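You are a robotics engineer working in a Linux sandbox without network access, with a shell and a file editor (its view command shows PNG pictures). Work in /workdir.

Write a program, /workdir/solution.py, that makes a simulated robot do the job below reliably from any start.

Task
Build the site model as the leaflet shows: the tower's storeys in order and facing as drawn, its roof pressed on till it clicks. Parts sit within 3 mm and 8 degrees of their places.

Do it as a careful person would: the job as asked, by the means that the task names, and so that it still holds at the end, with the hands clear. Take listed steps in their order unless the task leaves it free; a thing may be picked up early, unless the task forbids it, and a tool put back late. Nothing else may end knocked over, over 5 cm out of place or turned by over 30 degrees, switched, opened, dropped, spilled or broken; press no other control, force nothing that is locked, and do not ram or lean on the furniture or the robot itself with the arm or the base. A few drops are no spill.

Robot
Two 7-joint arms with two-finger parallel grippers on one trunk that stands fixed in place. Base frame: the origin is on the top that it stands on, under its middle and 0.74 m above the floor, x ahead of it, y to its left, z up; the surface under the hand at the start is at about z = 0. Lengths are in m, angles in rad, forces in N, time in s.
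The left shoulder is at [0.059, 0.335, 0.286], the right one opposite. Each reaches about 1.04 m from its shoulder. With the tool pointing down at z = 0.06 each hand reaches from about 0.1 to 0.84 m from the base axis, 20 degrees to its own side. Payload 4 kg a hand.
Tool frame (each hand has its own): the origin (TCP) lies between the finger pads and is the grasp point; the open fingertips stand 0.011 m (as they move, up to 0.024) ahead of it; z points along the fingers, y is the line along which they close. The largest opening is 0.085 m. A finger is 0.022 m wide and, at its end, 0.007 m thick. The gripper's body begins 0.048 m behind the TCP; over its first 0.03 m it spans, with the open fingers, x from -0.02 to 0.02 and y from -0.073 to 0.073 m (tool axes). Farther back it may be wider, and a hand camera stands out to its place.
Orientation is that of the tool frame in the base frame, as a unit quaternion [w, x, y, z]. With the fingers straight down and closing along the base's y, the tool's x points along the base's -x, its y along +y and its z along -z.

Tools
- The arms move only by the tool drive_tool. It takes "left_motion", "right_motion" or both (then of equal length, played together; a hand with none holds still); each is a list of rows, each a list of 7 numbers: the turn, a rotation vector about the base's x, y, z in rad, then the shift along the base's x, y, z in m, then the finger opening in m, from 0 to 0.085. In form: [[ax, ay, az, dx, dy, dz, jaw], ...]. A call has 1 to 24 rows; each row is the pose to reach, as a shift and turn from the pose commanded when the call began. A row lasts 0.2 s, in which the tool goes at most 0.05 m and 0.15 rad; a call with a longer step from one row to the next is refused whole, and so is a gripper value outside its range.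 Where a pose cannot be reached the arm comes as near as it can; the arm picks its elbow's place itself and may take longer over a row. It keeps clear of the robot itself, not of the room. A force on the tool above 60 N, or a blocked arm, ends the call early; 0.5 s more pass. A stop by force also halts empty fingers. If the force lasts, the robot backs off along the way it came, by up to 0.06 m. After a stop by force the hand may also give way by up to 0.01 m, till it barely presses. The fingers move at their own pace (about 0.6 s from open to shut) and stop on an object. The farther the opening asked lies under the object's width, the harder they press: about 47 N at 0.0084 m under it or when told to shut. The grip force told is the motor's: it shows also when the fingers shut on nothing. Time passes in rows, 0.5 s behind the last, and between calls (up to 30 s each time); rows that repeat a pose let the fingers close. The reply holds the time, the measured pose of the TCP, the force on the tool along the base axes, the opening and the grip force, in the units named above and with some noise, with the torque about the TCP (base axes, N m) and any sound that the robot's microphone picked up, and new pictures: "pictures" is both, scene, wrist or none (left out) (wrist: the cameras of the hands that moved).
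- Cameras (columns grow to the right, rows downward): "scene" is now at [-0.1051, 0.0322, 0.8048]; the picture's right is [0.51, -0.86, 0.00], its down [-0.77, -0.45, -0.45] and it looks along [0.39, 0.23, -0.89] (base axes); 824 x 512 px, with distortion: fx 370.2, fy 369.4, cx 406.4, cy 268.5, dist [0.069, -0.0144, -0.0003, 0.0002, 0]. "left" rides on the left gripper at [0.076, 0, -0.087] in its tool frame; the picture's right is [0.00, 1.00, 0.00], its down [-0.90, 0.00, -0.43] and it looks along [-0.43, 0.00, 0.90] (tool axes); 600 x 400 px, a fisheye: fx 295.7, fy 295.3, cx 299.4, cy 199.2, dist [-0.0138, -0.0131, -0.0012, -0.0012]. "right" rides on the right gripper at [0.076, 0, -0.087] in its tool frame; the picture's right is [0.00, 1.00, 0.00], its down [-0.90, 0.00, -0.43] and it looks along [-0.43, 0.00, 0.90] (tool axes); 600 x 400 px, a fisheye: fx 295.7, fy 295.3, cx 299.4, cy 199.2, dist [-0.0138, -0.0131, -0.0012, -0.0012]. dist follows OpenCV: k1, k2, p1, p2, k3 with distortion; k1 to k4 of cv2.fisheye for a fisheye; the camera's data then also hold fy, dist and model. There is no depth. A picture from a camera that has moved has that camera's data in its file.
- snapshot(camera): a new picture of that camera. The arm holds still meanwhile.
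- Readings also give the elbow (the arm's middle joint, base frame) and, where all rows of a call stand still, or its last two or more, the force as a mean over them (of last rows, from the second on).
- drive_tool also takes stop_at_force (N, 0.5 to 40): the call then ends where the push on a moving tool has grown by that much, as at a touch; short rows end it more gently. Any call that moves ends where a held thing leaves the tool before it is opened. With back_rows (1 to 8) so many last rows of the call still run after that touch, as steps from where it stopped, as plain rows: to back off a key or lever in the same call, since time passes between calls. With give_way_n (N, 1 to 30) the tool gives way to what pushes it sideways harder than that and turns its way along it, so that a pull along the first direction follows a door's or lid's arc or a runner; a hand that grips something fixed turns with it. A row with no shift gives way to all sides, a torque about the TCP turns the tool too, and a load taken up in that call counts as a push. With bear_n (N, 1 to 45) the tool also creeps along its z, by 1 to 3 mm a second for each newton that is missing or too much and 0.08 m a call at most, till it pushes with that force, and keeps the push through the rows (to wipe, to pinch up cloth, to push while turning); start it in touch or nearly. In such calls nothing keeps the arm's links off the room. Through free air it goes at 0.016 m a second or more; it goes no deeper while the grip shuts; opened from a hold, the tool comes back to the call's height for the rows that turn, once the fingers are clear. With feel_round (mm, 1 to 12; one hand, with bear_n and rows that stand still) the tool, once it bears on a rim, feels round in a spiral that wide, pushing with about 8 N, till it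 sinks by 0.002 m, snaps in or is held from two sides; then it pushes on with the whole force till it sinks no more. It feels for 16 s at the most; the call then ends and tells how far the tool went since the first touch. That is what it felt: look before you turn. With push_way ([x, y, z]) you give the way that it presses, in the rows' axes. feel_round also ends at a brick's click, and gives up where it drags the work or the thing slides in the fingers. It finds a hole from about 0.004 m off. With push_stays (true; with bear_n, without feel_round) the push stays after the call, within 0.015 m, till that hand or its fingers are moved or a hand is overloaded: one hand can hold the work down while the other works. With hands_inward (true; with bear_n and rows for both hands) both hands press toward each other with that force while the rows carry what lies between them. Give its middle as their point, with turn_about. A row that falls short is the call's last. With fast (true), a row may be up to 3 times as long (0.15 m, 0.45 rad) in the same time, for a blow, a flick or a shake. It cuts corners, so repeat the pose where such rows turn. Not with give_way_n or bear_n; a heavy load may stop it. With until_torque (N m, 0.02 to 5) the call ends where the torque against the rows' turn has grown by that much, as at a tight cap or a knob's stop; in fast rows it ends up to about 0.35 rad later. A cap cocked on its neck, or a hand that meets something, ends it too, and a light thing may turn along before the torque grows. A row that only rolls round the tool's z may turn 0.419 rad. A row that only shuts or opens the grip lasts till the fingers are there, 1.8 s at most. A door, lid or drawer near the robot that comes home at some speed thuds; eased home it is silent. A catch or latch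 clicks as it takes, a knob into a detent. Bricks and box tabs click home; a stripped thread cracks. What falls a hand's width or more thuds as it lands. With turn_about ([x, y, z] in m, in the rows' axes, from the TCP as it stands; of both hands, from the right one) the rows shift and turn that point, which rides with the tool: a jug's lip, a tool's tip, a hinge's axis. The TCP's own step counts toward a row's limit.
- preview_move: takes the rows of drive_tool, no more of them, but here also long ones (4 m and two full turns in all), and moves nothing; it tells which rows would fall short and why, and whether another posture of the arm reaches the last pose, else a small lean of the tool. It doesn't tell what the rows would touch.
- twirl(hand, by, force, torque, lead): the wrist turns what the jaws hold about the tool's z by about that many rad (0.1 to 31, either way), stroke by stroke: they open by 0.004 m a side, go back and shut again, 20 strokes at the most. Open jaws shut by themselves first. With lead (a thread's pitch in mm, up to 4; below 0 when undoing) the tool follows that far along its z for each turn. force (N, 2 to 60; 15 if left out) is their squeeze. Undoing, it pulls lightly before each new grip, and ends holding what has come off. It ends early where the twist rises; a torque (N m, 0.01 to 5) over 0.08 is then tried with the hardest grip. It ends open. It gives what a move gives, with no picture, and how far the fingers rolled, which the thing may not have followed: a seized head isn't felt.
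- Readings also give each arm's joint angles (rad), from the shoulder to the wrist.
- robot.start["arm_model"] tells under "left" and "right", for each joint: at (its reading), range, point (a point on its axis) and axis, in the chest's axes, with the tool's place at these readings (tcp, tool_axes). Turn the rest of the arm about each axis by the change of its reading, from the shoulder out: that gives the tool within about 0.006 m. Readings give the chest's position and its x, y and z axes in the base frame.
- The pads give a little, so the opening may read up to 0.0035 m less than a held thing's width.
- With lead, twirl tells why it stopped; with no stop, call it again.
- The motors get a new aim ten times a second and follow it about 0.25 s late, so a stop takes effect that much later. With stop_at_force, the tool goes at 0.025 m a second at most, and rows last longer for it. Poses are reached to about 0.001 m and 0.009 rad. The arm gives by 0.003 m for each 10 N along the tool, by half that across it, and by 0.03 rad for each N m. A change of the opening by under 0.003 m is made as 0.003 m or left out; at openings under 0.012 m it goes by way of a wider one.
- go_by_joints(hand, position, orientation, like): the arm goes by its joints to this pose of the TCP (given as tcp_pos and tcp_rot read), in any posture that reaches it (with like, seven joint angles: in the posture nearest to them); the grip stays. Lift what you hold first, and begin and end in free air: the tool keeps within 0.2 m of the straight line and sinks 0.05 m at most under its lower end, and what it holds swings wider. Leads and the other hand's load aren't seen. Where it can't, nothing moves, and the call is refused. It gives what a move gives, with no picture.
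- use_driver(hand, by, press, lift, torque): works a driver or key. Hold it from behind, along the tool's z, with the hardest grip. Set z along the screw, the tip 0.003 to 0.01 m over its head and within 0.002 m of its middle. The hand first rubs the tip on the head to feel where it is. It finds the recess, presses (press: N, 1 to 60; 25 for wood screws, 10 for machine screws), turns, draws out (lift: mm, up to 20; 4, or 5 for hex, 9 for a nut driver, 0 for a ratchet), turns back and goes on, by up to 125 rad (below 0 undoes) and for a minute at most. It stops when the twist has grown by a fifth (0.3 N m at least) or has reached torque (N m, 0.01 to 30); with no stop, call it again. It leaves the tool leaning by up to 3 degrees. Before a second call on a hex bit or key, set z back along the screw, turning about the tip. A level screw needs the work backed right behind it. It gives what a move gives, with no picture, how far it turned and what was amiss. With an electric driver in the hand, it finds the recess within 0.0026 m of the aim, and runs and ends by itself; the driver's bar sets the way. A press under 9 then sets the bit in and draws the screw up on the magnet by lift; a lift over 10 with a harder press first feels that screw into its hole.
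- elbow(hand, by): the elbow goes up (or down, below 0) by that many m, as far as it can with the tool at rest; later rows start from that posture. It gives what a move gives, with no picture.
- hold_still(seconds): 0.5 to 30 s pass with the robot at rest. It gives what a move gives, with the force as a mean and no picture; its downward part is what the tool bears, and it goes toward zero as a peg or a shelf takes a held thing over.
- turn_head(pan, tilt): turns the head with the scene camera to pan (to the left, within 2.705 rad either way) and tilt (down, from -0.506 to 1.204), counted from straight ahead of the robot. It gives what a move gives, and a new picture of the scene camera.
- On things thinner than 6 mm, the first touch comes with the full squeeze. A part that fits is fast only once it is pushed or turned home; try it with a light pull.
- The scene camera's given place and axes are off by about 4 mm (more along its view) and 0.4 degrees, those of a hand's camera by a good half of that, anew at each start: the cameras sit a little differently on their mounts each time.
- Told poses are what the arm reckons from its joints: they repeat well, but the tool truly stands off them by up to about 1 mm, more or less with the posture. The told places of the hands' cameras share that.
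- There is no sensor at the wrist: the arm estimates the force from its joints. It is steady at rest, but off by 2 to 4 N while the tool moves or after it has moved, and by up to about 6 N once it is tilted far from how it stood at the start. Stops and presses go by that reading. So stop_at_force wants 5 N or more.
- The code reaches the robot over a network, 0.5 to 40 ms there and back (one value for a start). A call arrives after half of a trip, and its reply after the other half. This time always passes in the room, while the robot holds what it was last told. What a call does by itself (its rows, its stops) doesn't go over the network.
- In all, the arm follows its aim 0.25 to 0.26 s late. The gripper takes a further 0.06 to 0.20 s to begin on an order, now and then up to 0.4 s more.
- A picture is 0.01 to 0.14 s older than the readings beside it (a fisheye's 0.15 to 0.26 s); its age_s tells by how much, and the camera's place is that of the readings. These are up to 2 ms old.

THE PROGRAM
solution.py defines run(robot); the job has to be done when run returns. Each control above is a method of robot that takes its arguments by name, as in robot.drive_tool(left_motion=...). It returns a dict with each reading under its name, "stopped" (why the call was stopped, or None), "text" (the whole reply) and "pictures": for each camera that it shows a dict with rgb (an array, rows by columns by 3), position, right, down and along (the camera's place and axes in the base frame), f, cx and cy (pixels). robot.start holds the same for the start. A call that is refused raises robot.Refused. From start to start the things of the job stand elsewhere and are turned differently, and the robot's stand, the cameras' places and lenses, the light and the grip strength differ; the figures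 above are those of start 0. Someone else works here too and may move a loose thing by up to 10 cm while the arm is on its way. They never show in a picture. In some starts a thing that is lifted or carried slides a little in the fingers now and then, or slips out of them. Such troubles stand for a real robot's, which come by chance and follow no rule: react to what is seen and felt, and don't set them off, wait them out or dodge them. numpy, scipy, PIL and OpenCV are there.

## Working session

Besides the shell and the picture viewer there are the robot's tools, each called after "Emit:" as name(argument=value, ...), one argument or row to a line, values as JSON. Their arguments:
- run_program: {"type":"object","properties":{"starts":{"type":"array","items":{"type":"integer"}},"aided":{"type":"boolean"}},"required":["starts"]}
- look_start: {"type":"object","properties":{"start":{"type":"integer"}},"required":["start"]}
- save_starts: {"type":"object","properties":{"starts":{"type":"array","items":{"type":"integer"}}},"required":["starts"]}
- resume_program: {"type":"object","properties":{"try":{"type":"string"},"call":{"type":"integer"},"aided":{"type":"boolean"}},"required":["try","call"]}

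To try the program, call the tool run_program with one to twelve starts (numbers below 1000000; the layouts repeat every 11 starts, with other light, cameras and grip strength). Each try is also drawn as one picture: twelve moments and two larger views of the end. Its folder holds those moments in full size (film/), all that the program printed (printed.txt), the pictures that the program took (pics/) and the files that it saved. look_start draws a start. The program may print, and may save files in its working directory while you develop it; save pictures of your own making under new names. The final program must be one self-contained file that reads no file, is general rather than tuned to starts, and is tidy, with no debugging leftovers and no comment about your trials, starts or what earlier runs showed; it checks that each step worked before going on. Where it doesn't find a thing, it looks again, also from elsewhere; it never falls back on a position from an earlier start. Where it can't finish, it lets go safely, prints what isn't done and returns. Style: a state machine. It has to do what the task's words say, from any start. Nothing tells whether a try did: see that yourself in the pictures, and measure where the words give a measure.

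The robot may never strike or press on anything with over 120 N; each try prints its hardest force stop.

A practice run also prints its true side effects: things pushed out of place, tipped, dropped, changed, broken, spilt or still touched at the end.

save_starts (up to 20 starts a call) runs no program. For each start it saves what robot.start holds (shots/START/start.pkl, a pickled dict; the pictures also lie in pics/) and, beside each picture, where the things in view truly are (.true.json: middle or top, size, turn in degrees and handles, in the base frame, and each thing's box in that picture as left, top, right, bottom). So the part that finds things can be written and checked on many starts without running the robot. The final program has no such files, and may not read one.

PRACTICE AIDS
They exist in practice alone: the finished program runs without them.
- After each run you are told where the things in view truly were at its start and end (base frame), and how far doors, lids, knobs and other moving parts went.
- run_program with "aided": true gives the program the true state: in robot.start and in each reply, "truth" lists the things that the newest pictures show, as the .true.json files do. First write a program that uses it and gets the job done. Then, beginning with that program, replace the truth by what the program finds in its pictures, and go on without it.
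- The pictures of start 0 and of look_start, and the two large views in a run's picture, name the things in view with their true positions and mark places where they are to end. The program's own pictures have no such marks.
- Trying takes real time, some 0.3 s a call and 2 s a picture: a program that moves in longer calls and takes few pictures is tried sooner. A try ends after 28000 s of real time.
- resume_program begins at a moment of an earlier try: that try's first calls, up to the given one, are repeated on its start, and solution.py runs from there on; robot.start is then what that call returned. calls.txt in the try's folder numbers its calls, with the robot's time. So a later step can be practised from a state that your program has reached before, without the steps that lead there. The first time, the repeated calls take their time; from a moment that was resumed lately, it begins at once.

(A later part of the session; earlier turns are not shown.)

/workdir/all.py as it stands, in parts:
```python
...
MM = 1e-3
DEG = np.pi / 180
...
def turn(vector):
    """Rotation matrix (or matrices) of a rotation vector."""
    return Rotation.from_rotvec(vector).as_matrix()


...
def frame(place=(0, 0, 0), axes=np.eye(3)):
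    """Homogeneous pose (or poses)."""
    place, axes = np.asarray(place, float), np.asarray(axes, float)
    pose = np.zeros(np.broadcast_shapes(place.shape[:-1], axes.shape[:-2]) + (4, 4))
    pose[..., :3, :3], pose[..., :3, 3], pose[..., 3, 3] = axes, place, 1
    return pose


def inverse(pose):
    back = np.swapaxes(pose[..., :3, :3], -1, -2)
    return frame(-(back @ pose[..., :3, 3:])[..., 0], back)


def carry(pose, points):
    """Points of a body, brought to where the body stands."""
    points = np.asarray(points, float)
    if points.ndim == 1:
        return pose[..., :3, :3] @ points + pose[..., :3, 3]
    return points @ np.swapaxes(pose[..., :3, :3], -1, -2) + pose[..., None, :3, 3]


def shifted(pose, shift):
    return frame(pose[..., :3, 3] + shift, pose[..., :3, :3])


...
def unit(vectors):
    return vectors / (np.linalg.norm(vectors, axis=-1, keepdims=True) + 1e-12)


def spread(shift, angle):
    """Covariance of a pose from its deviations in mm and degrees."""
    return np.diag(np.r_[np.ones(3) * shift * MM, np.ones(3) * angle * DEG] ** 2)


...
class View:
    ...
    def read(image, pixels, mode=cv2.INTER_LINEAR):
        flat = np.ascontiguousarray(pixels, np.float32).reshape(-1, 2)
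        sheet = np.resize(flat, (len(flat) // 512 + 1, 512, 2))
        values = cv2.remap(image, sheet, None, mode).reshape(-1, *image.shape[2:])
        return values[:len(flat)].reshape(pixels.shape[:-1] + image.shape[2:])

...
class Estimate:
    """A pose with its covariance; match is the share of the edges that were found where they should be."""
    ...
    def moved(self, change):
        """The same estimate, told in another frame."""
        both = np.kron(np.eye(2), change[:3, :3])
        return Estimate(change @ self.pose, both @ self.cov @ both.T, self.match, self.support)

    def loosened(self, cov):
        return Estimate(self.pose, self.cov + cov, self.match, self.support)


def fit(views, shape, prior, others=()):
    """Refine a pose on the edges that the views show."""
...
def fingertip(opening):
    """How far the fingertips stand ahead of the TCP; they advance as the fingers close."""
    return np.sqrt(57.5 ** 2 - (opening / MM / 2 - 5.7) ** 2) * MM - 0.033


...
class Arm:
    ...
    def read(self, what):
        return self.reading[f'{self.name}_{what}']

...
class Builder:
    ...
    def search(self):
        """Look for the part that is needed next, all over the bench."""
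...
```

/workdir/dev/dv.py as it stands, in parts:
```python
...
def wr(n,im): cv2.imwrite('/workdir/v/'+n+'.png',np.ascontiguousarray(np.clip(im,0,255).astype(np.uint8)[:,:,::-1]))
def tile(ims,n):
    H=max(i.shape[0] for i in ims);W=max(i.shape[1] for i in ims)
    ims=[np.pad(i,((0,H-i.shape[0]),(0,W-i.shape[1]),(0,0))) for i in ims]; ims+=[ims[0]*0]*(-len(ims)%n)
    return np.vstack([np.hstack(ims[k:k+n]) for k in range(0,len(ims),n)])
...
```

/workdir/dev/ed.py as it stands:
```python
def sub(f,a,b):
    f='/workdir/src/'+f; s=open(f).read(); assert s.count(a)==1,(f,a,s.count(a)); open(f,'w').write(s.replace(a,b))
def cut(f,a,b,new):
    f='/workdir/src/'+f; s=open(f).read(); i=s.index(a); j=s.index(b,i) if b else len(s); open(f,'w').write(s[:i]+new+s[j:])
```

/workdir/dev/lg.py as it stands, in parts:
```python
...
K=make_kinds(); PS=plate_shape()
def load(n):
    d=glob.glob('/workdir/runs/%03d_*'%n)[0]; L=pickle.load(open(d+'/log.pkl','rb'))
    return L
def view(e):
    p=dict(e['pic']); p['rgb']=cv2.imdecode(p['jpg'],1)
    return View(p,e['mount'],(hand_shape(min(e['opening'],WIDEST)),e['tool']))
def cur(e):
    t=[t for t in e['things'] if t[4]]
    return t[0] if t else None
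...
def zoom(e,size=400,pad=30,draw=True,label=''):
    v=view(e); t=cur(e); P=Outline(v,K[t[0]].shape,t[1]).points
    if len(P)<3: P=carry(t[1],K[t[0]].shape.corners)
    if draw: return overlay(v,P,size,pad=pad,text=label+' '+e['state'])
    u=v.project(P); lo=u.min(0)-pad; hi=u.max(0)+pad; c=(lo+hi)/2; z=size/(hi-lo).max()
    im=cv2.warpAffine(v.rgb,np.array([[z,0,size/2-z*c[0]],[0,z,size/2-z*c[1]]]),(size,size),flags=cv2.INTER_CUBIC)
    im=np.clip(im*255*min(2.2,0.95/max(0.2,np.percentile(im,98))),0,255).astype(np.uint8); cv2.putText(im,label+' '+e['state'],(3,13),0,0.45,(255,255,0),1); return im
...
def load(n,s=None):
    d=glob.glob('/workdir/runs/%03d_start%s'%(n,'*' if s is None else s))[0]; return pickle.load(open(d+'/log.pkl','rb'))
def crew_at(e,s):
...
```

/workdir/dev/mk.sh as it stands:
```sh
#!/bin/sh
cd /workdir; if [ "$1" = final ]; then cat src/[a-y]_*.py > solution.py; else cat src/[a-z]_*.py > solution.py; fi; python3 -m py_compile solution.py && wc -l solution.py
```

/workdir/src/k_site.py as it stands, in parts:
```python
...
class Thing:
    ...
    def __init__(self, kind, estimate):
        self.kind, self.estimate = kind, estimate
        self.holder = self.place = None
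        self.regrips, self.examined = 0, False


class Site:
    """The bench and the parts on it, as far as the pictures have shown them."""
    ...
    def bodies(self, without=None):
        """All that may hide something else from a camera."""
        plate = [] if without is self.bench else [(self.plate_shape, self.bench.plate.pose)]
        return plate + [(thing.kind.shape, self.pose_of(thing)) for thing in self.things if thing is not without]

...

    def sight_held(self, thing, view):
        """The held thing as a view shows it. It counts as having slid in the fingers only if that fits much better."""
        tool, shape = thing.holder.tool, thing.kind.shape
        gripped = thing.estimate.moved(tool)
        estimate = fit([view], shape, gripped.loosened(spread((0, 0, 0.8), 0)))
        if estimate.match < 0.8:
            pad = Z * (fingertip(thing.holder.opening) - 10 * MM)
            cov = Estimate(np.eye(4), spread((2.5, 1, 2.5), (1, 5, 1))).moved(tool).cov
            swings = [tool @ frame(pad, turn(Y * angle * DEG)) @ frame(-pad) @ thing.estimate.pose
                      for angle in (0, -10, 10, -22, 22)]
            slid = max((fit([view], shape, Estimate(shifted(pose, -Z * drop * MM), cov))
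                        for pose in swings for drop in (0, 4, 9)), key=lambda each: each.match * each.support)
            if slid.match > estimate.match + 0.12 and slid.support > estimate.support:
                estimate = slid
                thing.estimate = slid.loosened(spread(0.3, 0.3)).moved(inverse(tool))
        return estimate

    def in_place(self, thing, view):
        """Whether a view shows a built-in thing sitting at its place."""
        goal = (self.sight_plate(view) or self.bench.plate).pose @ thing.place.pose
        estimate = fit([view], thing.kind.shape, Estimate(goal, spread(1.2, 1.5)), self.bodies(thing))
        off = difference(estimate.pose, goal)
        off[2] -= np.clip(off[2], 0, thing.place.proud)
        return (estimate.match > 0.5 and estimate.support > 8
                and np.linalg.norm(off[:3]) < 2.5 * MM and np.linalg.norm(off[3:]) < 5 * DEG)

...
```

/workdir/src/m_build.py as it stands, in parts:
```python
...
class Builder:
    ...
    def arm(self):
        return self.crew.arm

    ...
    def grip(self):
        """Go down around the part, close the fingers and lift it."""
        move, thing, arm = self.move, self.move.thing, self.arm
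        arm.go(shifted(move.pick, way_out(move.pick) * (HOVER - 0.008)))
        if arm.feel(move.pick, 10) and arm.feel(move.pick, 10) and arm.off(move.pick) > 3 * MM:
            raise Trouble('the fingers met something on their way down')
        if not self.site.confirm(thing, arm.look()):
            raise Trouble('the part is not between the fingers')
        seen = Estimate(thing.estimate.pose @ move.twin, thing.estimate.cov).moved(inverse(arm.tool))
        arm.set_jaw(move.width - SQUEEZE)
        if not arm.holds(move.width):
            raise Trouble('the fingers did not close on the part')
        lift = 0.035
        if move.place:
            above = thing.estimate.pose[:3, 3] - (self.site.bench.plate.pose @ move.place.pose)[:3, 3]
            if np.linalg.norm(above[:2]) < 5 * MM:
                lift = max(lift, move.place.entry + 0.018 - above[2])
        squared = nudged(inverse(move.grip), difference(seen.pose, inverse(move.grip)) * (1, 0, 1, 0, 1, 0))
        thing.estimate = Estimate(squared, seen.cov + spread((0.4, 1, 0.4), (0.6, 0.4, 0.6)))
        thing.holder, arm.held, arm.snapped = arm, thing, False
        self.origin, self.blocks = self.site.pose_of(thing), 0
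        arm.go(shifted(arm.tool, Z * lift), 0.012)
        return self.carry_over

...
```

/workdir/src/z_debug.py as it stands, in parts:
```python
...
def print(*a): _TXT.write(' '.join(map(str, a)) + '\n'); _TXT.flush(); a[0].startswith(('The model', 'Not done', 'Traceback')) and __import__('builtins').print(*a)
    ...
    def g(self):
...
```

```bash
cd /workdir && python3 - <<'E'
exec(open('dev/ed.py').read())
cut('k_site.py','    def sight_held(self','    def in_place(','''    def sight_held(self, thing, view):
        """The held thing as a view shows it. It counts as having slid in the fingers only if that fits much better."""
        tool, shape, others = thing.holder.tool, thing.kind.shape, self.bodies(thing)
        estimate = fit([view], shape, thing.estimate.moved(tool).loosened(spread((0, 0, 0.8), 0)), others)
        if estimate.match < 0.8:
            pad = Z * (fingertip(thing.holder.opening) - 10 * MM)
            cov = Estimate(np.eye(4), spread((2.5, 1, 2.5), (1, 4, 1))).moved(tool).cov
            for angles in ((0,), (-10, 10, -22, 22)):
                swings = [tool @ frame(pad, turn(Y * angle * DEG)) @ frame(-pad) @ thing.gripped for angle in angles]
                slid = max((fit([view], shape, Estimate(shifted(pose, -Z * drop * MM), cov), others)
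                            for pose in swings for drop in (0, 4, 9)), key=lambda each: each.match * each.support)
                if slid.match > estimate.match + 0.12 and slid.support > estimate.support:
                    estimate = slid
                    thing.estimate = slid.loosened(spread(0.3, 0.3)).moved(inverse(tool))
        return estimate

''')
sub('k_site.py',"        self.holder = self.place = None\n","        self.holder = self.gripped = self.place = None\n")
sub('m_build.py',"        thing.holder, arm.held, arm.snapped = arm, thing, False\n","        thing.holder, thing.gripped, arm.held, arm.snapped = arm, squared, thing, False\n")
E
sh dev/mk.sh; head -20 dev/dv.py | cut -c1-200
cat > dev/held.py <<'E'
exec(open('/workdir/dev/lg.py').read())
import sys
NM={'tree':'model tree','hall':'market hall','dome':'planetarium dome','bridge':'foot bridge','roof':'roof'}
for a in sys.argv[1:]:
    n,s=map(int,a.split(':')); L=load(n,s); g=None; out=[]
    for i,e in enumerate(L):
        t=cur(e)
        if e['state'] not in('align','set_down') or not t or not t[3]:
            if e['state']=='grip': g=None
            continue
        C=crew_at(e,s); S=C.site; th=next(x for x in S.things if x.cur); arm=C.arm
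        arm.reading[arm.name+'_opening']=e['opening']
        if g is None: g=est=Estimate(inverse(e['tool'])@t[1],t[5])
        th.holder=arm; th.estimate=est; th.gripped=g.pose
        r=Site.sight_held(S,th,view(e)); slid=th.estimate is not est; est=th.estimate
        mid=carry(r.pose,th.kind.shape.middle)
        tr=min(e['truth'],key=lambda x:np.linalg.norm(np.array(x.get('centre',(9,9,9)))-mid))
        err=(mid-tr['centre'])*1e3; tilt=np.arccos(min(1,abs(r.pose[2,2])))/DEG
        if slid or r.match<0.6 or np.abs(err).max()>2.2 or abs(tilt-tr['tilt'])>3: print(a,i,t[0],'SLID' if slid else '',err.round(1),'tilt %.1f/%d m%.2f s%d'%(tilt,tr['tilt'],r.match,r.support))
E
python3 dev/held.py 21:36 21:38 19:8 20:33 20:35 21:32 21:37 2>&1 | grep -v "SLID inhand"
```

```text
2173 solution.py
import sys,glob,pickle,json,time
def build(pat='[a-y]_*.py'):
    return ''.join(open(f).read() for f in sorted(glob.glob('/workdir/src/'+pat)))
exec(compile(build(),'/workdir/all.py','exec'))
open('/workdir/all.py','w').write(build())
np.set_printoptions(precision=2,suppress=True,linewidth=170)
def wr(n,im): cv2.imwrite('/workdir/v/'+n+'.png',np.ascontiguousarray(np.clip(im,0,255).astype(np.uint8)[:,:,::-1]))
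def tile(ims,n):
    H=max(i.shape[0] for i in ims);W=max(i.shape[1] for i in ims)
    ims=[np.pad(i,((0,H-i.shape[0]),(0,W-i.shape[1]),(0,0))) for i in ims]; ims+=[ims[0]*0]*(-len(ims)%n)
    return np.vstack([np.hstack(ims[k:k+n]) for k in range(0,len(ims),n)])
def qR(q): return Rotation.from_quat([q[1],q[2],q[3],q[0]]).as_matrix()
def overlay(v,P,size=400,col=None,pad=12,gain=None,extra=None,text=''):
    u=v.project(P); ok=v.inside(u,0)
    if not ok.any(): return np.zeros((size,size,3),np.uint8)
    lo=u[ok].min(0)-pad; hi=u[ok].max(0)+pad; c=(lo+hi)/2; z=size/(hi-lo).max()
    M=np.array([[z,0,size/2-z*c[0]],[0,z,size/2-z*c[1]]])
    im=cv2.warpAffine(v.rgb,M,(size,size),flags=cv2.INTER_CUBIC)
    g=gain or min(2.2,0.95/max(0.2,np.percentile(im,98)))
    im=np.clip(im*255*g,0,255).astype(np.uint8)
21:36 48 tree  [-1.8 -0.3  0.7] tilt 0.3/0 m0.56 s23
21:36 104 white storey SLID [-0.7 -0.4  1.3] tilt 4.9/5 m0.98 s188
21:36 116 white storey  [-0.5 -1.4  2.4] tilt 0.3/1 m0.96 s210
21:38 25 dome  [-0.3 -2.2  1. ] tilt 0.1/1 m0.74 s98
21:38 58 tree  [-2.8  1.1 -0. ] tilt 0.7/0 m0.89 s35
21:38 59 tree  [-2.7  1.1 -0.4] tilt 0.4/1 m0.88 s38
21:38 64 tree  [-2.9  0.8 -0.1] tilt 0.5/1 m0.83 s32
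21:38 65 tree  [-2.8  0.1  0.1] tilt 0.4/0 m0.87 s34
21:38 127 tree  [-4.2  1.4 -0.1] tilt 1.8/9 m0.67 s29
21:38 128 tree  [-3.8  1.4 -0.8] tilt 0.6/8 m0.67 s27
21:38 130 tree  [-4.4  1.1 -0.9] tilt 0.0/8 m0.66 s26
21:38 133 tree  [-4.1  0.7 -0.8] tilt 1.0/9 m0.60 s23
21:38 134 tree  [-4.4  1.   0.1] tilt 0.7/9 m0.70 s29
21:38 135 tree  [-3.8  0.8 -0.8] tilt 1.2/10 m0.61 s24
19:8 11 hall SLID [-0.7 -0.9  1. ] tilt 16.0/16 m0.84 s125
19:8 32 bridge SLID [ 0.8 -0.1  0. ] tilt 2.6/1 m0.81 s54
19:8 62 white storey  [ 0.7 -0.5  2.3] tilt 0.6/1 m0.97 s127
19:8 63 white storey  [ 0.6 -0.5  2.4] tilt 0.2/1 m0.95 s125
19:8 75 white storey SLID [ 0.7 -1.1 -0. ] tilt 1.0/1 m0.94 s202
20:33 11 hall SLID [0.5 0.3 0.6] tilt 0.8/1 m0.83 s111
20:35 77 white storey SLID [-0.4 -1.1  1.9] tilt 0.6/1 m0.93 s196
20:35 96 roof SLID [-1.2 -0.3  1. ] tilt 87.2/90 m0.80 s33
21:32 64 orange storey  [ 1.   0.3 -0.1] tilt 0.1/180 m0.71 s114
21:32 65 orange storey  [1.3 0.1 0.1] tilt 2.0/178 m0.70 s112
21:32 66 orange storey  [ 1.7 -0.1 -0.2] tilt 0.2/180 m0.69 s110
21:32 68 orange storey  [ 1.1 -0.1  0.2] tilt 0.1/180 m0.69 s110
21:32 71 orange storey  [ 1.6 -0.2  0.7] tilt 0.2/180 m0.73 s116
21:32 72 orange storey  [ 1.6  0.2 -0.2] tilt 0.3/180 m0.70 s111
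21:32 73 orange storey  [1.9 0.5 0.4] tilt 2.0/178 m0.70 s111
21:32 76 orange storey  [ 2.  -0.2  0.5] tilt 2.6/177 m0.70 s112
21:32 77 orange storey SLID [ 1.4 -0.3 -3.3] tilt 3.6/178 m0.83 s136
21:32 80 orange storey  [ 1.6  0.3 -1.4] tilt 0.3/178 m0.71 s113
21:32 81 orange storey  [ 0.9 -0.3 -1. ] tilt 0.1/177 m0.70 s111
21:32 84 orange storey SLID [1.4 1.1 0.6] tilt 2.0/178 m0.81 s133
21:32 88 orange storey  [ 2.2 -0.1  0.4] tilt 0.4/180 m0.81 s154
21:32 89 orange storey  [ 2.4 -0.2  0.8] tilt 0.2/180 m0.82 s154
21:37 34 tree  [-1.5 -0.3  0.5] tilt 0.3/0 m0.55 s25
21:37 35 tree  [-1.5  0.3  0.5] tilt 0.2/0 m0.56 s25
```

```bash
cd /workdir && sed -n 60,125p runs/021_start38/debug.txt | cut -c1-170; cat > /tmp/t.py <<'E'
exec(open('/workdir/dev/lg.py').read())
L=load(21,38)
wr('a',tile([zoom(L[i],330,40,label=str(i)) for i in (55,56,58,59,124,125,127,128)],4))
E
python3 /tmp/t.py
```

```text
    #33 confirm True [ 0.16  0.53 -0.3   0.55  0.53  0.05] m0.98 c0.79
[188.5] grip (cpu 0.1) opening 18.0 force 28
FORCED SLIP of pink at [431.  86.  93.]
carry_over: forced
[197.4] recover (cpu 0.4) lacking []
[201.8] choose (cpu 0.2) >>> pink right cost 2.8 w18 tilt 0 direct at [432.  85.  17.] up 1.00
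[201.8] reach (cpu 0.2) m0.98 c0.95 q [ 0.7  0.8 -0.2  1.4  0.2  1.   1.2]
    #36 confirm True [-0.11  0.15 -0.34  0.29  0.31 -0.01] m0.97 c0.79
[203.9] grip (cpu 0.1) opening 18.0 force 28
[210.3] carry_over (cpu 0.1)  q [ 1.3  1.  -0.   0.9  0.   1.2  0.3]
    #37 aligning: [-1.02 -0.06 24.22  0.41 -0.54  0.5 ]  inhand [ 0.3  -0.09 -0.29  0.02  0.24 -0.17] m0.94
    #38 aligning: [ 0.67  0.31 11.57 -0.1   0.27 -0.34]  inhand [-0.02 -0.34 -0.58  0.09  0.11 -0.2 ] m0.92
    #38 probe: [0.17 0.81 1.27 0.06 0.11 0.22] F [-0.7, -0.8, 0.1] True
    #39 seated: [0.17 0.81 1.27 0.06 0.11 0.22] F [-0.7, -0.8, 0.1] seen [-0.08  0.68  1.32  0.23 -0.35  0.18] m0.82/0.92
    #40 in place pink: True off [-0.13  0.43  0.83  0.07 -0.08  0.17] m0.83 s60
[222.1] choose (cpu 8.5) >>> green right cost 1.3 w24 tilt 15 direct at [232.  34.  32.] up 1.00
[222.1] reach (cpu 0.2) m0.73 c0.76 q [ 1.2  0.7  0.1  1.7 -0.1  1.1 -0. ]
    #42 confirm True [-0.01 -0.61  0.69  0.53 -0.18  0.22] m0.93 c0.66
[233.4] grip (cpu 0.1) opening 23.5 force 24
FORCED SLIP of green at [232.  35. 128.]
carry_over: forced
[242.7] recover (cpu 0.2) lacking []
[247.7] choose (cpu 8.3) >>> green right cost 1.3 w24 tilt 15 direct at [165. 200.  25.] up 1.00
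[247.7] reach (cpu 0.7) m0.85 c0.50 q [ 1.3  0.8  0.2  1.5 -0.5  1.  -1.3]
    #45 confirm True [-0.59 -0.28  0.73  0.27  0.11  1.19] m0.74 c0.16
[258.7] grip (cpu 0.1) opening 23.5 force 26
[265.8] carry_over (cpu 0.2)  q [ 1.4  1.2  0.3  0.6 -0.5  1.3 -2.1]
    #46 aligning: [ 1.13  1.4  24.51  0.05  0.42 -0.13]  inhand [ 0.14 -0.    0.62 -0.29 -0.06  0.15] m0.87
    #47 aligning: [-0.73  0.49 13.38  0.18  0.04  0.34]  inhand [ 0.28  0.08  0.7  -0.48 -0.19 -0.04] m0.88
    #47 probe: [ 0.37 -0.11 -0.42 -0.15  0.   -0.06] F [0.6, -1.1, -0.4] True
    #48 seated: [ 0.37 -0.11 -0.42 -0.15  0.   -0.06] F [0.6, -1.1, -0.4] seen [ 0.39 -0.03 -0.29 -0.11  0.08 -0.49] m0.73/0.88
    #49 in place green: True off [ 0.07  0.03 -1.09  0.59  0.06 -0.01] m0.92 s28
[280.1] choose (cpu 6.4) >>> green right cost 0.9 w24 tilt 29 direct at [232.  35.  32.] up 1.00
    elbow [1.4 1.1 0.4] -> [1.4 1.1 0.4] tool [-0.1  0.1  0.   0.   0.   0. ] F [0.7, -0.9, -0.8] 
[280.1] reach (cpu 0.3) m0.82 c0.69 q [ 1.   0.8  0.   1.4 -0.1  1.4 -0.2]
    #51 confirm True [-0.17  0.11  1.84  0.17  0.54 -0.28] m0.72 c0.58
[292.6] grip (cpu 0.1) opening 24.0 force 26
[299.1] carry_over (cpu 0.3)  q [ 1.5  0.9  0.4  1.4 -0.9  0.6 -2.1]
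    #52 aligning: [ 0.12  1.09 26.94  0.24 -0.49  0.01]  inhand [ 0.05  0.38  0.51  0.13 -0.13  0.04] m0.77
    #53 aligning: [ 0.14 -1.05 11.67 -0.14  0.02 -0.  ]  inhand [ 0.07  0.12 -0.01  0.07  0.02  0.09] m0.75
    #53 probe: [ 0.44  0.65  0.07 -0.07 -0.06 -0.02] F [0.6, 0.0, -0.1] True
    #54 seated: [ 0.44  0.65  0.07 -0.07 -0.06 -0.02] F [0.6, 0.0, -0.1] seen [ 0.34  0.58 -0.2   0.22 -0.17 -0.08] m0.52/0.91
    #55 in place green: True off [-0.19  0.51 -0.48 -0.38  0.36  0.01] m0.80 s29
[316.1] choose (cpu 3.1) >>> green right cost 0.8 w24 tilt 22 direct at [124. 258.  25.] up 1.00
    elbow [1.5 0.8 0.4] -> [1.4 0.8 0.3] tool [0.1 0.  0.9 0.  0.  0. ] F [1.4, 0.0, -1.0] 
[316.1] reach (cpu 0.4) m0.92 c0.61 q [ 1.4  0.7  0.1  1.7 -0.7  0.5 -1.9]
    #57 confirm True [ 0.04  0.75  0.03  0.17 -0.2  -0.54] m0.75 c0.52
[323.3] grip (cpu 0.1) opening 23.5 force 25
[329.6] carry_over (cpu 0.5)  q [ 1.   1.1 -0.   0.7 -0.3  1.5 -1. ]
    #58 aligning: [ 1.34  1.75 23.75 -0.33  0.62 -0.46]  inhand [ 0.91 -0.6   1.1  -0.43 -0.32  0.3 ] m0.89
    #59 aligning: [ 0.31 -0.27 13.31 -0.25 -0.41 -0.03]  inhand [ 0.64 -0.84  0.92 -0.33 -0.24  0.44] m0.88
    #59 probe: [ 0.01  0.23  7.71 -0.   -0.05  0.04] F [1.8, -1.7, -1.2] True
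    #59 probe: [0.21 0.13 7.61 0.11 0.06 0.02] F [2.0, -1.7, -0.7] True
    #60 blocked: [0.21 0.13 7.61 0.11 0.06 0.02] F [2.0, -1.7, -0.7] seen [ 0.3   0.01  8.06 -0.21  0.56 -0.13] m0.91/0.86
    #61 aligning: [ 0.17  0.08 12.35  0.25  0.14  0.15]  inhand [ 0.61 -0.7   0.86 -0.33 -0.32  0.27] m0.86
    #61 probe: [ 0.17  0.08  7.55 -0.31  0.03  0.26] F [0.2, -1.3, -1.1] True
    #61 probe: [ 0.17  0.18  7.55 -0.09  0.03  0.21] F [0.9, -1.6, -0.7] True
    #62 blocked: [ 0.17  0.18  7.55 -0.09  0.03  0.21] F [0.9, -1.6, -0.7] seen [ 1.55 -0.8   7.93 -0.05  0.34  0.42] m0.92/0.85
      ~ the right tool went since the first touch: [-0.0001, 0.0005, 0.0]
    #62 felt: [-0.13  0.88  7.55  0.18 -0.22  0.39] F [1.0, -3.3, 8.1] None
    #63 blocked: [-0.13  0.88  7.55  0.18 -0.22  0.39] F [1.0, -3.3, 8.1] seen [ 1.27 -0.1   7.86  0.2   0.05  0.15] m0.87/0.84
    #64 aligning: [-0.56  0.4   7.71  0.27 -0.33 -0.19]  inhand [ 0.74 -0.56  1.   -0.26 -0.29  0.36] m0.83
    #65 aligning: [ 0.19 -0.68 11.76  0.2   0.29  0.5 ]  inhand [ 0.58 -0.48  0.87 -0.27 -0.38  0.44] m0.87
    #65 probe: [-0.11  0.32  7.96 -0.25 -0.3   0.  ] F [0.5, -1.1, -1.1] True
    #65 probe: [-0.51  0.42  7.96 -0.25 -0.3   0.  ] F [0.2, -1.2, -1.7] True
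    #66 blocked: [-0.51  0.42  7.96 -0.25 -0.3   0.  ] F [0.2, -1.2, -1.7] seen [ 0.41  0.08  7.97 -0.41 -0.03 -0.25] m0.84/0.85
```

View /workdir/v/a.png

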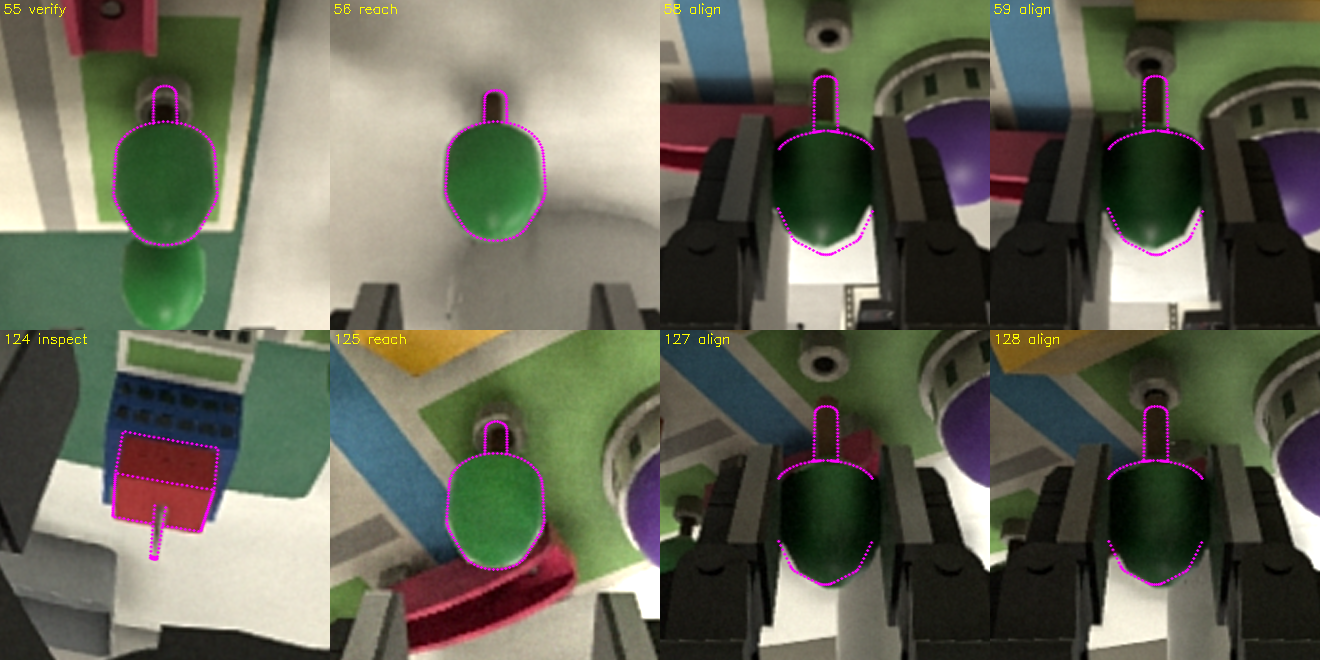

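```bash
cd /workdir && cat > /tmp/t.py <<'E'
exec(open('/workdir/dev/lg.py').read())
for a in ('21:38','21:36','21:37','21:32','20:9','20:20','20:33','20:34','20:35','19:8'):
  n,s=map(int,a.split(':')); L=load(n,s); prev=None
  for i,e in enumerate(L):
    t=cur(e)
    if t and t[0]=='tree' and e['state'] in('grip','align') and not(e['state']=='align' and prev=='align'):
        mid=carry(t[1],K['tree'].shape.middle)
        tr=min(e['truth'],key=lambda x:np.linalg.norm(np.array(x.get('centre',(9,9,9)))-mid))
        R=e['tool'][:3,:3]; xh=unit(R[:,0]*(1,1,0)); yh=np.cross(Z,xh); d=(mid-tr['centre'])*1e3
        tc=carry(inverse(e['tool']),np.array(tr['centre']))*1e3
        print(a,i,e['state'][:2],'err %.1f %.1f %.1f'%(d@xh,d@yh,d[2]),'intool',tc.round(1),'tilt',tr['tilt'],'pitch %d'%(np.arcsin(R[2,0])/DEG),end=' | ' if e['state']=='grip' else '\n')
    prev=e['state']
  print()
E
python3 /tmp/t.py
```

```text
21:38 42 gr err -0.0 1.0 -0.1 intool [ 2.4  0.8 22.8] tilt 0 pitch -16 | 21:38 45 gr err -1.2 0.8 -0.1 intool [ 3.3 -0.  22.2] tilt 0 pitch -15 | 21:38 46 al err -1.9 -0.2 0.4 intool [ 3.5 -0.2 21.9] tilt 1 pitch -14
21:38 51 gr err -0.6 0.3 -0.5 intool [ 9.4  0.3 23. ] tilt 0 pitch -29 | 21:38 52 al err 0.5 0.3 1.2 intool [ 8.4  0.3 23.4] tilt 0 pitch -29
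21:38 57 gr err -0.3 -0.0 0.8 intool [-3.4 -0.3 24.9] tilt 0 pitch -22 | 21:38 58 al err -3.4 0.3 1.3 intool [-0.9  0.3 24.4] tilt 0 pitch -22
21:38 61 al err -2.5 -0.6 0.8 intool [-1.9 -0.6 24.3] tilt 1 pitch -22
21:38 64 al err -3.3 0.1 1.1 intool [-1.   0.1 24.2] tilt 1 pitch -21
21:38 126 gr err -3.6 -1.4 -1.7 intool [-0.1 -1.8 20.8] tilt 12 pitch -21 | 21:38 127 al err -4.2 0.0 -0.6 intool [-0.2  0.  21.3] tilt 9 pitch -23
21:38 130 al err -3.9 -0.7 -0.9 intool [-0.6 -0.7 21. ] tilt 8 pitch -24
21:38 133 al err -3.7 -0.5 -1.2 intool [-1.  -0.5 20.9] tilt 9 pitch -25

21:36 37 gr err -1.7 -0.1 -0.2 intool [ 1.  -0.2 21.8] tilt 0 pitch -22 | 21:36 40 gr err -1.1 1.1 -0.6 intool [10.2  0.9 22.3] tilt 0 pitch -30 | 21:36 41 al err -1.1 0.6 -0.4 intool [ 9.5  0.6 22.6] tilt 1 pitch -30
21:36 46 gr err -1.4 -0.6 -0.3 intool [ 5.2 -0.9 22. ] tilt 0 pitch -45 | 21:36 47 al err -1.6 0.2 -0.6 intool [ 5.   0.2 21.1] tilt 0 pitch -45
21:36 53 al err -6.7 -0.1 -1.3 intool [ 5.1  0.3 21.3] tilt 9 pitch -36
21:36 56 al err -7.0 -0.2 -1.3 intool [ 5.3  0.2 21.1] tilt 9 pitch -36
21:36 69 gr err -1.4 -0.0 -0.4 intool [ 8.  -0.1 25.2] tilt 74 pitch 10 | 21:36 70 al err -0.6 1.5 -0.3 intool [ 6.4  1.5 25.7] tilt 2 pitch -61
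21:36 75 gr err -0.6 -0.5 -0.2 intool [-0.7 -0.5 20.5] tilt 90 pitch -6 | 21:36 79 gr err -0.5 -0.2 -0.6 intool [ 1.  -0.2 20.2] tilt 90 pitch -6 | 21:36 83 gr err -0.8 -0.7 -0.4 intool [ 1.3 -0.6 20.3] tilt 90 pitch -6 | 21:36 87 gr err -0.3 1.3 -0.7 intool [-3.2  0.9 19.9] tilt 90 pitch 0 | 21:36 91 gr err -1.0 0.3 0.7 intool [ 4.   0.6 25.2] tilt 90 pitch 29 | 21:36 92 al err -0.7 0.8 0.8 intool [ 4.7  0.8 24.8] tilt 1 pitch -60

21:37 30 gr err 0.2 -0.2 1.2 intool [-3.  -0.1 24.6] tilt 0 pitch -22 | 21:37 33 gr err -0.8 0.7 -0.2 intool [ 8.8  0.4 24. ] tilt 0 pitch -37 | 21:37 34 al err -1.1 -0.2 0.2 intool [ 9.1 -0.2 24.2] tilt 0 pitch -37
21:37 56 gr err -1.1 -0.3 -0.3 intool [ 7.3  0.1 22.3] tilt 0 pitch -37 | 21:37 57 al err -1.1 0.4 -0.2 intool [ 6.9  0.4 22.3] tilt 0 pitch -37
21:37 60 al err -0.7 0.5 -0.5 intool [ 6.4  0.5 22.2] tilt 1 pitch -37

21:32 39 gr err -1.7 0.4 -1.1 intool [ 0.8  0.3 20.8] tilt 0 pitch -22 | 21:32 40 al err -2.0 0.0 -0.9 intool [ 0.7  0.  20.7] tilt 0 pitch -22
21:32 45 gr err 0.1 -0.4 -0.4 intool [ 9.9 -0.4 22.3] tilt 0 pitch -52 | 21:32 46 al err 0.2 -0.5 0.3 intool [10.4 -0.5 22.4] tilt 1 pitch -52
21:32 52 gr err 0.8 -0.2 -0.3 intool [ 6.2  0.1 22.6] tilt 0 pitch -37 | 21:32 53 al err 1.1 0.0 0.5 intool [ 5.6  0.  23.2] tilt 2 pitch -37

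20:9 31 gr err -1.0 -0.8 -0.4 intool [-2.6 -0.3 22.9] tilt 0 pitch -23 | 20:9 32 al err -1.5 0.1 0.7 intool [-2.3  0.1 23.6] tilt 1 pitch -22
20:9 38 gr err -2.2 -0.6 -0.1 intool [-0.8 -0.3 22.9] tilt 0 pitch -29 | 20:9 39 al err -2.3 -0.5 0.2 intool [-0.1 -0.5 23.3] tilt 1 pitch -29
20:9 44 gr err -2.4 0.4 -1.1 intool [ 9.9 -0.  20.1] tilt 0 pitch -44 | 20:9 45 al err -1.9 -0.5 -0.1 intool [ 9.7 -0.5 20.7] tilt 0 pitch -45
20:9 48 al err -2.1 0.1 -0.1 intool [ 9.8  0.  20.5] tilt 0 pitch -44

20:20 30 gr err -0.4 0.0 -0.5 intool [-4.   0.3 22.9] tilt 0 pitch -23 | 20:20 31 al err -1.3 0.1 0.2 intool [-4.   0.1 22.8] tilt 0 pitch -23
20:20 36 gr err 1.2 0.2 -0.1 intool [ 5.9  0.4 23.8] tilt 0 pitch -37 | 20:20 37 al err -0.0 -0.3 0.3 intool [ 6.7 -0.3 23.4] tilt 1 pitch -38
20:20 42 gr err -0.8 -0.2 -1.4 intool [ 8.6 -0.6 21.5] tilt 0 pitch -44 | 20:20 43 al err -0.5 0.2 -0.2 intool [ 9.1  0.2 21.7] tilt 0 pitch -45

20:33 32 gr err -0.8 -0.1 -0.8 intool [ 3.2  0.2 22.4] tilt 0 pitch -15 | 20:33 33 al err -1.1 -0.1 0.5 intool [ 3.6 -0.1 22.5] tilt 0 pitch -14
20:33 38 gr err -1.1 -0.4 -0.4 intool [-2.3 -0.6 22.6] tilt 0 pitch -22 | 20:33 41 gr err -1.1 -0.4 -0.3 intool [-2.6 -0.5 23.3] tilt 0 pitch -22 | 20:33 42 al err -1.7 0.7 0.1 intool [-2.3  0.7 22.8] tilt 0 pitch -22
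20:33 47 gr err -0.7 0.2 -0.5 intool [ 8.5  0.4 20.8] tilt 0 pitch -30 | 20:33 48 al err -1.6 -0.1 0.2 intool [ 9.3 -0.1 20.9] tilt 1 pitch -30

20:34 30 gr err -2.6 0.9 -1.1 intool [ 4.9  0.6 21. ] tilt 0 pitch -15 | 20:34 31 al err -0.6 -0.7 -0.0 intool [ 3.3 -0.7 20.9] tilt 1 pitch -15
20:34 36 gr err -2.5 -0.8 -0.5 intool [-1.2 -0.8 22.2] tilt 0 pitch -22 | 20:34 37 al err -1.9 -0.5 0.2 intool [-1.5 -0.5 22.4] tilt 0 pitch -22
20:34 42 gr err -1.4 -2.0 -1.1 intool [ 6.2 -2.2 21.9] tilt 0 pitch -30 | 20:34 43 al err -1.8 -1.2 -1.5 intool [ 5.6 -1.2 21.4] tilt 1 pitch -30

20:35 36 gr err -1.0 0.5 0.4 intool [10.   0.7 23. ] tilt 0 pitch -45 | 20:35 37 al err -0.6 -0.1 0.1 intool [ 9.6 -0.1 23.1] tilt 0 pitch -45
20:35 42 gr err -1.2 0.3 0.2 intool [ 8.1  0.2 23.2] tilt 0 pitch -37 | 20:35 43 al err -1.0 -0.4 0.3 intool [ 8.  -0.4 22.9] tilt 0 pitch -37
20:35 46 al err -0.7 -0.5 0.1 intool [ 7.7 -0.5 22.9] tilt 1 pitch -37
20:35 51 gr err -1.8 -0.2 -0.2 intool [ 4.6 -0.4 22.9] tilt 0 pitch -38 | 20:35 52 al err -1.0 0.8 -0.0 intool [ 3.9  0.8 22.9] tilt 0 pitch -37

19:8 37 gr err 1.4 -1.0 -0.0 intool [-5.5 -0.7 24.2] tilt 0 pitch -24 | 19:8 38 al err -0.9 -0.1 -0.2 intool [-4.3 -0.1 23.4] tilt 1 pitch -23
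19:8 43 gr err -0.8 -1.3 -1.0 intool [-2.4 -1.4 22.6] tilt 0 pitch -29 | 19:8 44 al err -1.6 -0.2 -0.5 intool [-1.9 -0.2 22.5] tilt 2 pitch -29
19:8 49 gr err -1.1 -1.3 -0.4 intool [ 8.4 -0.6 20.8] tilt 0 pitch -45 | 19:8 50 al err -0.8 -0.9 0.6 intool [ 8.9 -0.9 21.3] tilt 2 pitch -44
```

```bash
cd /workdir && ls runs | tr '\n' ' '; for f in runs/0{19,20,21}_*/debug.txt; do awk -v f=$f '/>>>/{for(i=1;i<=NF;i++) if($i==">>>") k=$(i+1)} /blocked:/{n[k]++} /felt:/{m[k]++} END{printf "%s:", f; for(x in n) printf " %s b%d f%d", x, n[x]-m[x], m[x]; print ""}' $f; done; sed -n 125,140p runs/021_start38/debug.txt | cut -c1-170
```

```text
002_start1 003_start3 004_start4 005_start11 007_start64 008_start64 009_start3 010_start0 011_start0 012_start64 013_start0 014_start1 014_start2 014_start3 015_start1 016_start1 017_start1 018_start2 018_start4 018_start5 018_start6 019_start10 019_start21 019_start53 019_start7 019_start8 019_start9 020_start20 020_start32 020_start33 020_start34 020_start35 020_start9 021_start32 021_start36 021_start37 021_start38 runs/019_start10/debug.txt: pink b1 f0 green b1 f1
runs/019_start21/debug.txt: pink b2 f1 green b1 f1
runs/019_start53/debug.txt: green b1 f1
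runs/019_start7/debug.txt: green b1 f0
runs/019_start8/debug.txt:
runs/019_start9/debug.txt:
runs/020_start20/debug.txt:
runs/020_start32/debug.txt: green b1 f1
runs/020_start33/debug.txt:
runs/020_start34/debug.txt:
runs/020_start35/debug.txt: pink b1 f1 green b1 f1
runs/020_start9/debug.txt: green b1 f0
runs/021_start32/debug.txt: orange b5 f4 pink b1 f0
runs/021_start36/debug.txt: green b2 f2
runs/021_start37/debug.txt: green b1 f0
runs/021_start38/debug.txt: green b4 f4
    #66 blocked: [-0.51  0.42  7.96 -0.25 -0.3   0.  ] F [0.2, -1.2, -1.7] seen [ 0.41  0.08  7.97 -0.41 -0.03 -0.25] m0.84/0.85
      ~ the right tool went since the first touch: [-0.0034, -0.0009, -0.0091] / stopped in row 1 (right hand): it sank and bears again, or is held from two sides; the co
    #66 felt: [-3.71 -0.48 -1.44 -0.27  0.4  -0.11] F [1.4, -1.1, -0.4] None
    #67 seated: [-3.71 -0.48 -1.44 -0.27  0.4  -0.11] F [1.4, -1.1, -0.4] seen [-3.78 -0.65 -1.06 -0.07  0.62 -0.1 ] m0.75/0.85
    #68 in place green: True off [-1.35  0.97 -0.36 -1.48 -0.93  0.  ] m0.83 s28
[379.2] choose (cpu 0.5) >>> orange left cost 5.2 w58 tilt 29 direct at [457. 379.  18.] up 0.98
[379.2] reach (cpu 0.8) m0.96 c1.02 q [0.3 0.5 0.2 2.3 0.8 0.3 1.6]
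    #70 confirm True [ 0.15 -0.31 -1.17 -0.01  0.06  0.06] m0.95 c1.04
[392.4] grip (cpu 0.2) opening 58.1 force 28
[399.3] carry_over (cpu 0.2)  q [ 0.3  0.5  0.5  1.9 -0.1  1.4  0.3]
    #71 aligning: [ -0.55   0.67 135.68   0.08  -0.05  -0.1 ]  inhand [-1.63  1.14 -0.54 -0.17 -0.09  0.08] m0.88
    #72 aligning: [ -0.38   0.73 122.1   -0.01   0.31  -0.29]  inhand [-1.52  1.16 -0.62 -0.11 -0.11  0.17] m0.88
    #72 probe: [  0.62  -0.27 104.9   -0.06   0.2   -0.04] F [0.5, -1.6, 0.4] False
    #72 down: [ 0.62 -0.27  0.    0.08  0.09  0.04] F [1.1, -1.6, 1.7] True
    #73 seated: [ 0.62 -0.27  0.    0.08  0.09  0.04] F [1.1, -1.6, 1.7] seen [ 1.13 -0.25 -0.48  0.03  0.16  0.18] m0.81/0.83
    #74 in place orange: True off [-0.19 -0.35  0.16  0.1   1.04  0.07] m0.96 s121
```

```bash
cd /workdir && cat > /tmp/t.py <<'E'
exec(open('/workdir/dev/lg.py').read())
import re
rows=[]
for d in sorted(glob.glob('runs/019_*')+glob.glob('runs/02[01]_*')):
    L=pickle.load(open(d+'/log.pkl','rb')); txt=open(d+'/debug.txt').read()
    for i,e in enumerate(L):
        t=cur(e)
        if t and t[0] in('tree','bridge') and e['state'] in('blocked','seated') and L[i-1]['state']!='blocked':
            mid=carry(t[1],K[t[0]].shape.middle); goal=e['plate']@e['goal']
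            tr=min(e['truth'],key=lambda x:np.linalg.norm(np.array(x.get('centre',(9,9,9)))-mid))
            pl=[x for x in e['truth'] if 'plate' in x['name'] or 'base' in x['name']]
            R=e['tool'][:3,:3]; xh=unit(R[:,0]*(1,1,0)); yh=np.cross(Z,xh)
            m=re.search(r'#%d (blocked|seated): \[([^\]]*)\].*seen \[([^\]]*)\] m([\d.]+)'%i,txt)
            off=np.array(m.group(2).split(),float); seen=np.array(m.group(3).split(),float)
            m2=re.search(r'#%d felt: \[([^\]]*)\]'%i,txt); felt=np.array(m2.group(1).split(),float)[:3] if m2 else None
            print(d[5:],i,t[0],e['state'][:4],'pitch %d'%(np.arcsin(R[2,0])/DEG),'tool %.1f %.1f %.1f'%(off[:3]@xh,off[:3]@yh,off[2]),'seen %.1f %.1f %.1f'%(seen[:3]@xh,seen[:3]@yh,seen[2]),'' if felt is None else 'felt %.1f %.1f %.1f'%(felt@xh,felt@yh,felt[2]))
E
python3 /tmp/t.py > /tmp/o.txt; grep -E "bloc" /tmp/o.txt; echo; grep "tree seat" /tmp/o.txt | awk '{a+=$8;b+=$9;c+=$10;d+=$12;e+=$13;f+=$14;aa+=$8*$8;bb+=$9*$9;n++} END{print n,a/n,b/n,c/n,"sd",sqrt(aa/n),sqrt(bb/n),"seen",d/n,e/n,f/n}'
```

```text
019_start10 30 bridge bloc pitch -22 tool -0.7 0.1 8.1 seen -0.5 0.5 8.2 
019_start10 39 tree bloc pitch -22 tool -0.1 0.1 7.9 seen 0.2 -0.0 7.7 
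019_start10 41 tree bloc pitch -22 tool 0.0 -0.3 7.7 seen 0.2 -0.3 7.8 felt -0.6 1.6 -1.5
019_start21 32 bridge bloc pitch -22 tool -0.5 -0.8 8.1 seen -0.7 -0.6 8.1 
019_start21 34 bridge bloc pitch -22 tool -0.7 -0.0 8.2 seen -0.8 0.1 8.1 felt -2.5 0.4 8.2
019_start21 51 tree bloc pitch -52 tool -0.1 0.0 8.1 seen -0.3 -0.2 8.5 
019_start21 53 tree bloc pitch -52 tool -0.1 -0.1 8.2 seen -0.5 0.2 8.3 felt -1.1 -0.3 -0.7
019_start53 45 tree bloc pitch -45 tool 0.6 0.1 8.3 seen 1.5 0.0 8.2 
019_start53 47 tree bloc pitch -45 tool -0.2 -0.9 8.0 seen 0.1 -0.5 8.2 felt -1.4 0.8 -1.0
019_start7 40 tree bloc pitch -22 tool -0.2 0.5 8.1 seen -0.6 0.7 8.0 
020_start32 38 tree bloc pitch -22 tool -0.2 -0.8 7.4 seen -0.2 -0.9 7.3 
020_start32 42 tree bloc pitch -23 tool -0.4 0.0 7.4 seen -0.4 -0.0 7.4 felt -1.2 1.2 -1.7
020_start35 30 bridge bloc pitch -22 tool -0.7 -0.0 8.4 seen -0.6 -0.2 8.1 
020_start35 32 bridge bloc pitch -22 tool 0.7 -0.2 7.8 seen 0.4 -0.1 7.7 felt 0.7 -0.4 1.3
020_start35 45 tree bloc pitch -37 tool 0.5 -0.1 8.6 seen 1.0 0.1 8.4 
020_start35 47 tree bloc pitch -37 tool 0.7 0.1 7.4 seen 1.6 0.1 8.5 felt -0.3 0.6 -1.7
020_start9 47 tree bloc pitch -44 tool 0.2 -0.2 8.3 seen 0.4 -0.4 8.3 
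021_start32 34 bridge bloc pitch -22 tool -0.4 -0.1 7.3 seen -0.4 -0.1 8.0 
021_start36 52 tree bloc pitch -36 tool 0.6 -0.1 6.9 seen 0.2 -0.2 7.1 
021_start36 54 tree bloc pitch -36 tool 0.3 -0.5 6.1 seen -1.4 -0.2 7.2 felt 0.0 -0.4 6.1
021_start36 59 tree bloc pitch -35 tool 0.3 -0.2 7.2 seen 1.0 0.0 7.1 felt 3.2 -1.2 -1.8
021_start37 59 tree bloc pitch -37 tool 1.0 -0.1 7.8 seen 1.2 0.5 8.2 
021_start38 60 tree bloc pitch -22 tool 0.2 0.1 7.6 seen 0.3 0.0 8.1 
021_start38 62 tree bloc pitch -22 tool 0.2 0.2 7.5 seen 1.5 -0.8 7.9 felt -0.1 0.9 7.5
021_start38 66 tree bloc pitch -21 tool -0.5 0.4 8.0 seen 0.4 0.1 8.0 felt -3.7 -0.5 -1.4
021_start38 129 tree bloc pitch -25 tool 0.5 0.1 7.0 seen 0.6 -0.1 7.0 
021_start38 131 tree bloc pitch -24 tool 0.1 0.3 5.9 seen 0.3 0.3 6.9 felt 0.2 0.2 5.7
021_start38 136 tree bloc pitch -24 tool 0.9 -0.5 7.3 seen 0.9 -0.4 7.2 felt 5.5 -0.6 -1.5

36 -0.25 0.0472222 -0.769444 sd 0.493851 0.33541 seen -0.355556 0.125 -0.875
```

```bash
cd /workdir && cat > /tmp/t.py <<'E'
exec(open('/workdir/dev/lg.py').read())
for n,s,ii in ((21,38,(57,58,60,62,63,65,66,67,68,69,135,136,137,138)),(21,36,(58,59,60,61))):
  L=load(n,s)
  for i in ii:
    e=L[i]; t=cur(e); mid=carry(t[1],K['tree'].shape.middle) if t[0]=='tree' else mid
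    tr=min(e['truth'],key=lambda x:np.linalg.norm(np.array(x.get('centre',(9,9,9)))-mid))
    print(i,e['state'],tr['centre'],tr['tilt'],tr['foot_top_z'],(carry(inverse(e['tool']),np.array(tr['centre']))*1e3).round(1),(e['tool'][:3,3]*1e3).round(1),e['tool'][:3,0].round(2), (e['plate']@e['goal'])[:2,3]*1e3 if e['goal'] is not None else '')
E
python3 /tmp/t.py
```

```text
57 grip [0.125, 0.259, 0.024] 0 [0.0, 0.048] [-3.4 -0.3 24.9] [130.2 247.3  45.6] [ 0.39 -0.83 -0.39] [281.9  261.08]
58 align [0.285, 0.261, 0.078] 0 [0.054, 0.102] [-0.9  0.3 24.4] [295.3 261.2 100.1] [ 0.92  0.   -0.39] [281.9  261.08]
60 blocked [0.283, 0.26, 0.062] 1 [0.038, 0.086] [-2.  -0.3 24.6] [294.2 259.5  84. ] [ 0.92  0.01 -0.38] [280.82 260.55]
62 blocked [0.284, 0.26, 0.062] 1 [0.038, 0.086] [-1.  -0.7 24.1] [294.  259.3  83.9] [ 0.93  0.01 -0.38] [280.73 260.08]
63 blocked [0.283, 0.26, 0.062] 1 [0.038, 0.086] [-1.7  0.1 24.3] [293.7 260.   83.9] [ 0.93  0.02 -0.37] [280.73 260.08]
65 align [0.283, 0.26, 0.066] 0 [0.042, 0.09] [-1.2 -0.6 24.3] [293.4 259.4  88. ] [ 0.92  0.02 -0.38] [280.52 260.35]
66 blocked [0.282, 0.261, 0.062] 1 [0.038, 0.086] [-1.6 -0.5 24.6] [292.7 260.5  84.2] [ 0.93  0.01 -0.37] [280.11 260.74]
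67 seated [0.279, 0.26, 0.053] 4 [0.028, 0.078] [-1.3 -0.4 24.2] [289.5 259.6  74.8] [ 0.92  0.   -0.38] [280.11 260.74]
68 verify [0.279, 0.262, 0.053] 6 [0.027, 0.079] [15.9 -2.4 65.9] [289.5 259.7 120. ] [ 0.92  0.01 -0.38] [280.11 260.74]
69 reach [0.279, 0.262, 0.053] 6 [0.027, 0.079] [201.8   3.7 -37.3] [450.5 368.5  90.3] [-0.79 -0.49 -0.36] [307.25 358.19]
135 align [0.285, 0.258, 0.066] 10 [0.039, 0.092] [-1.  -0.2 20.7] [293.  253.4  84.6] [ 0.79 -0.46 -0.4 ] [280.75 259.11]
136 blocked [0.285, 0.257, 0.062] 9 [0.036, 0.088] [-0.5  0.  21. ] [293.1 252.7  80.9] [ 0.79 -0.45 -0.42] [280.4  259.04]
137 seated [0.289, 0.255, 0.053] 9 [0.027, 0.079] [-0.4 -0.4 21.3] [297.1 250.3  72.1] [ 0.78 -0.45 -0.42] [280.4  259.04]
138 verify [0.286, 0.3, 0.077] 0 [0.008, 0.146] [-14.8 -38.1  50.3] [297.5 250.3 117. ] [ 0.79 -0.45 -0.42] [280.4  259.04]
58 align [0.285, -0.341, 0.066] 10 [0.04, 0.092] [ 4.7 -0.4 21.9] [ 293.5 -343.7   86.6] [ 0.79 -0.22 -0.58] [ 279.36 -340.18]
59 blocked [0.286, -0.341, 0.062] 10 [0.036, 0.088] [ 5.1 -0.5 21.7] [ 294.  -343.7   82.7] [ 0.79 -0.22 -0.58] [ 279.87 -339.99]
60 seated [0.288, -0.343, 0.053] 10 [0.027, 0.079] [ 5.  -0.1 21.9] [ 296.5 -345.4   73.7] [ 0.78 -0.21 -0.59] [ 279.87 -339.99]
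61 verify [0.273, -0.338, 0.046] 74 [0.025, 0.066] [22.7 -1.3 73.2] [ 296.4 -345.6  118.6] [ 0.78 -0.21 -0.59] [ 279.87 -339.99]
```

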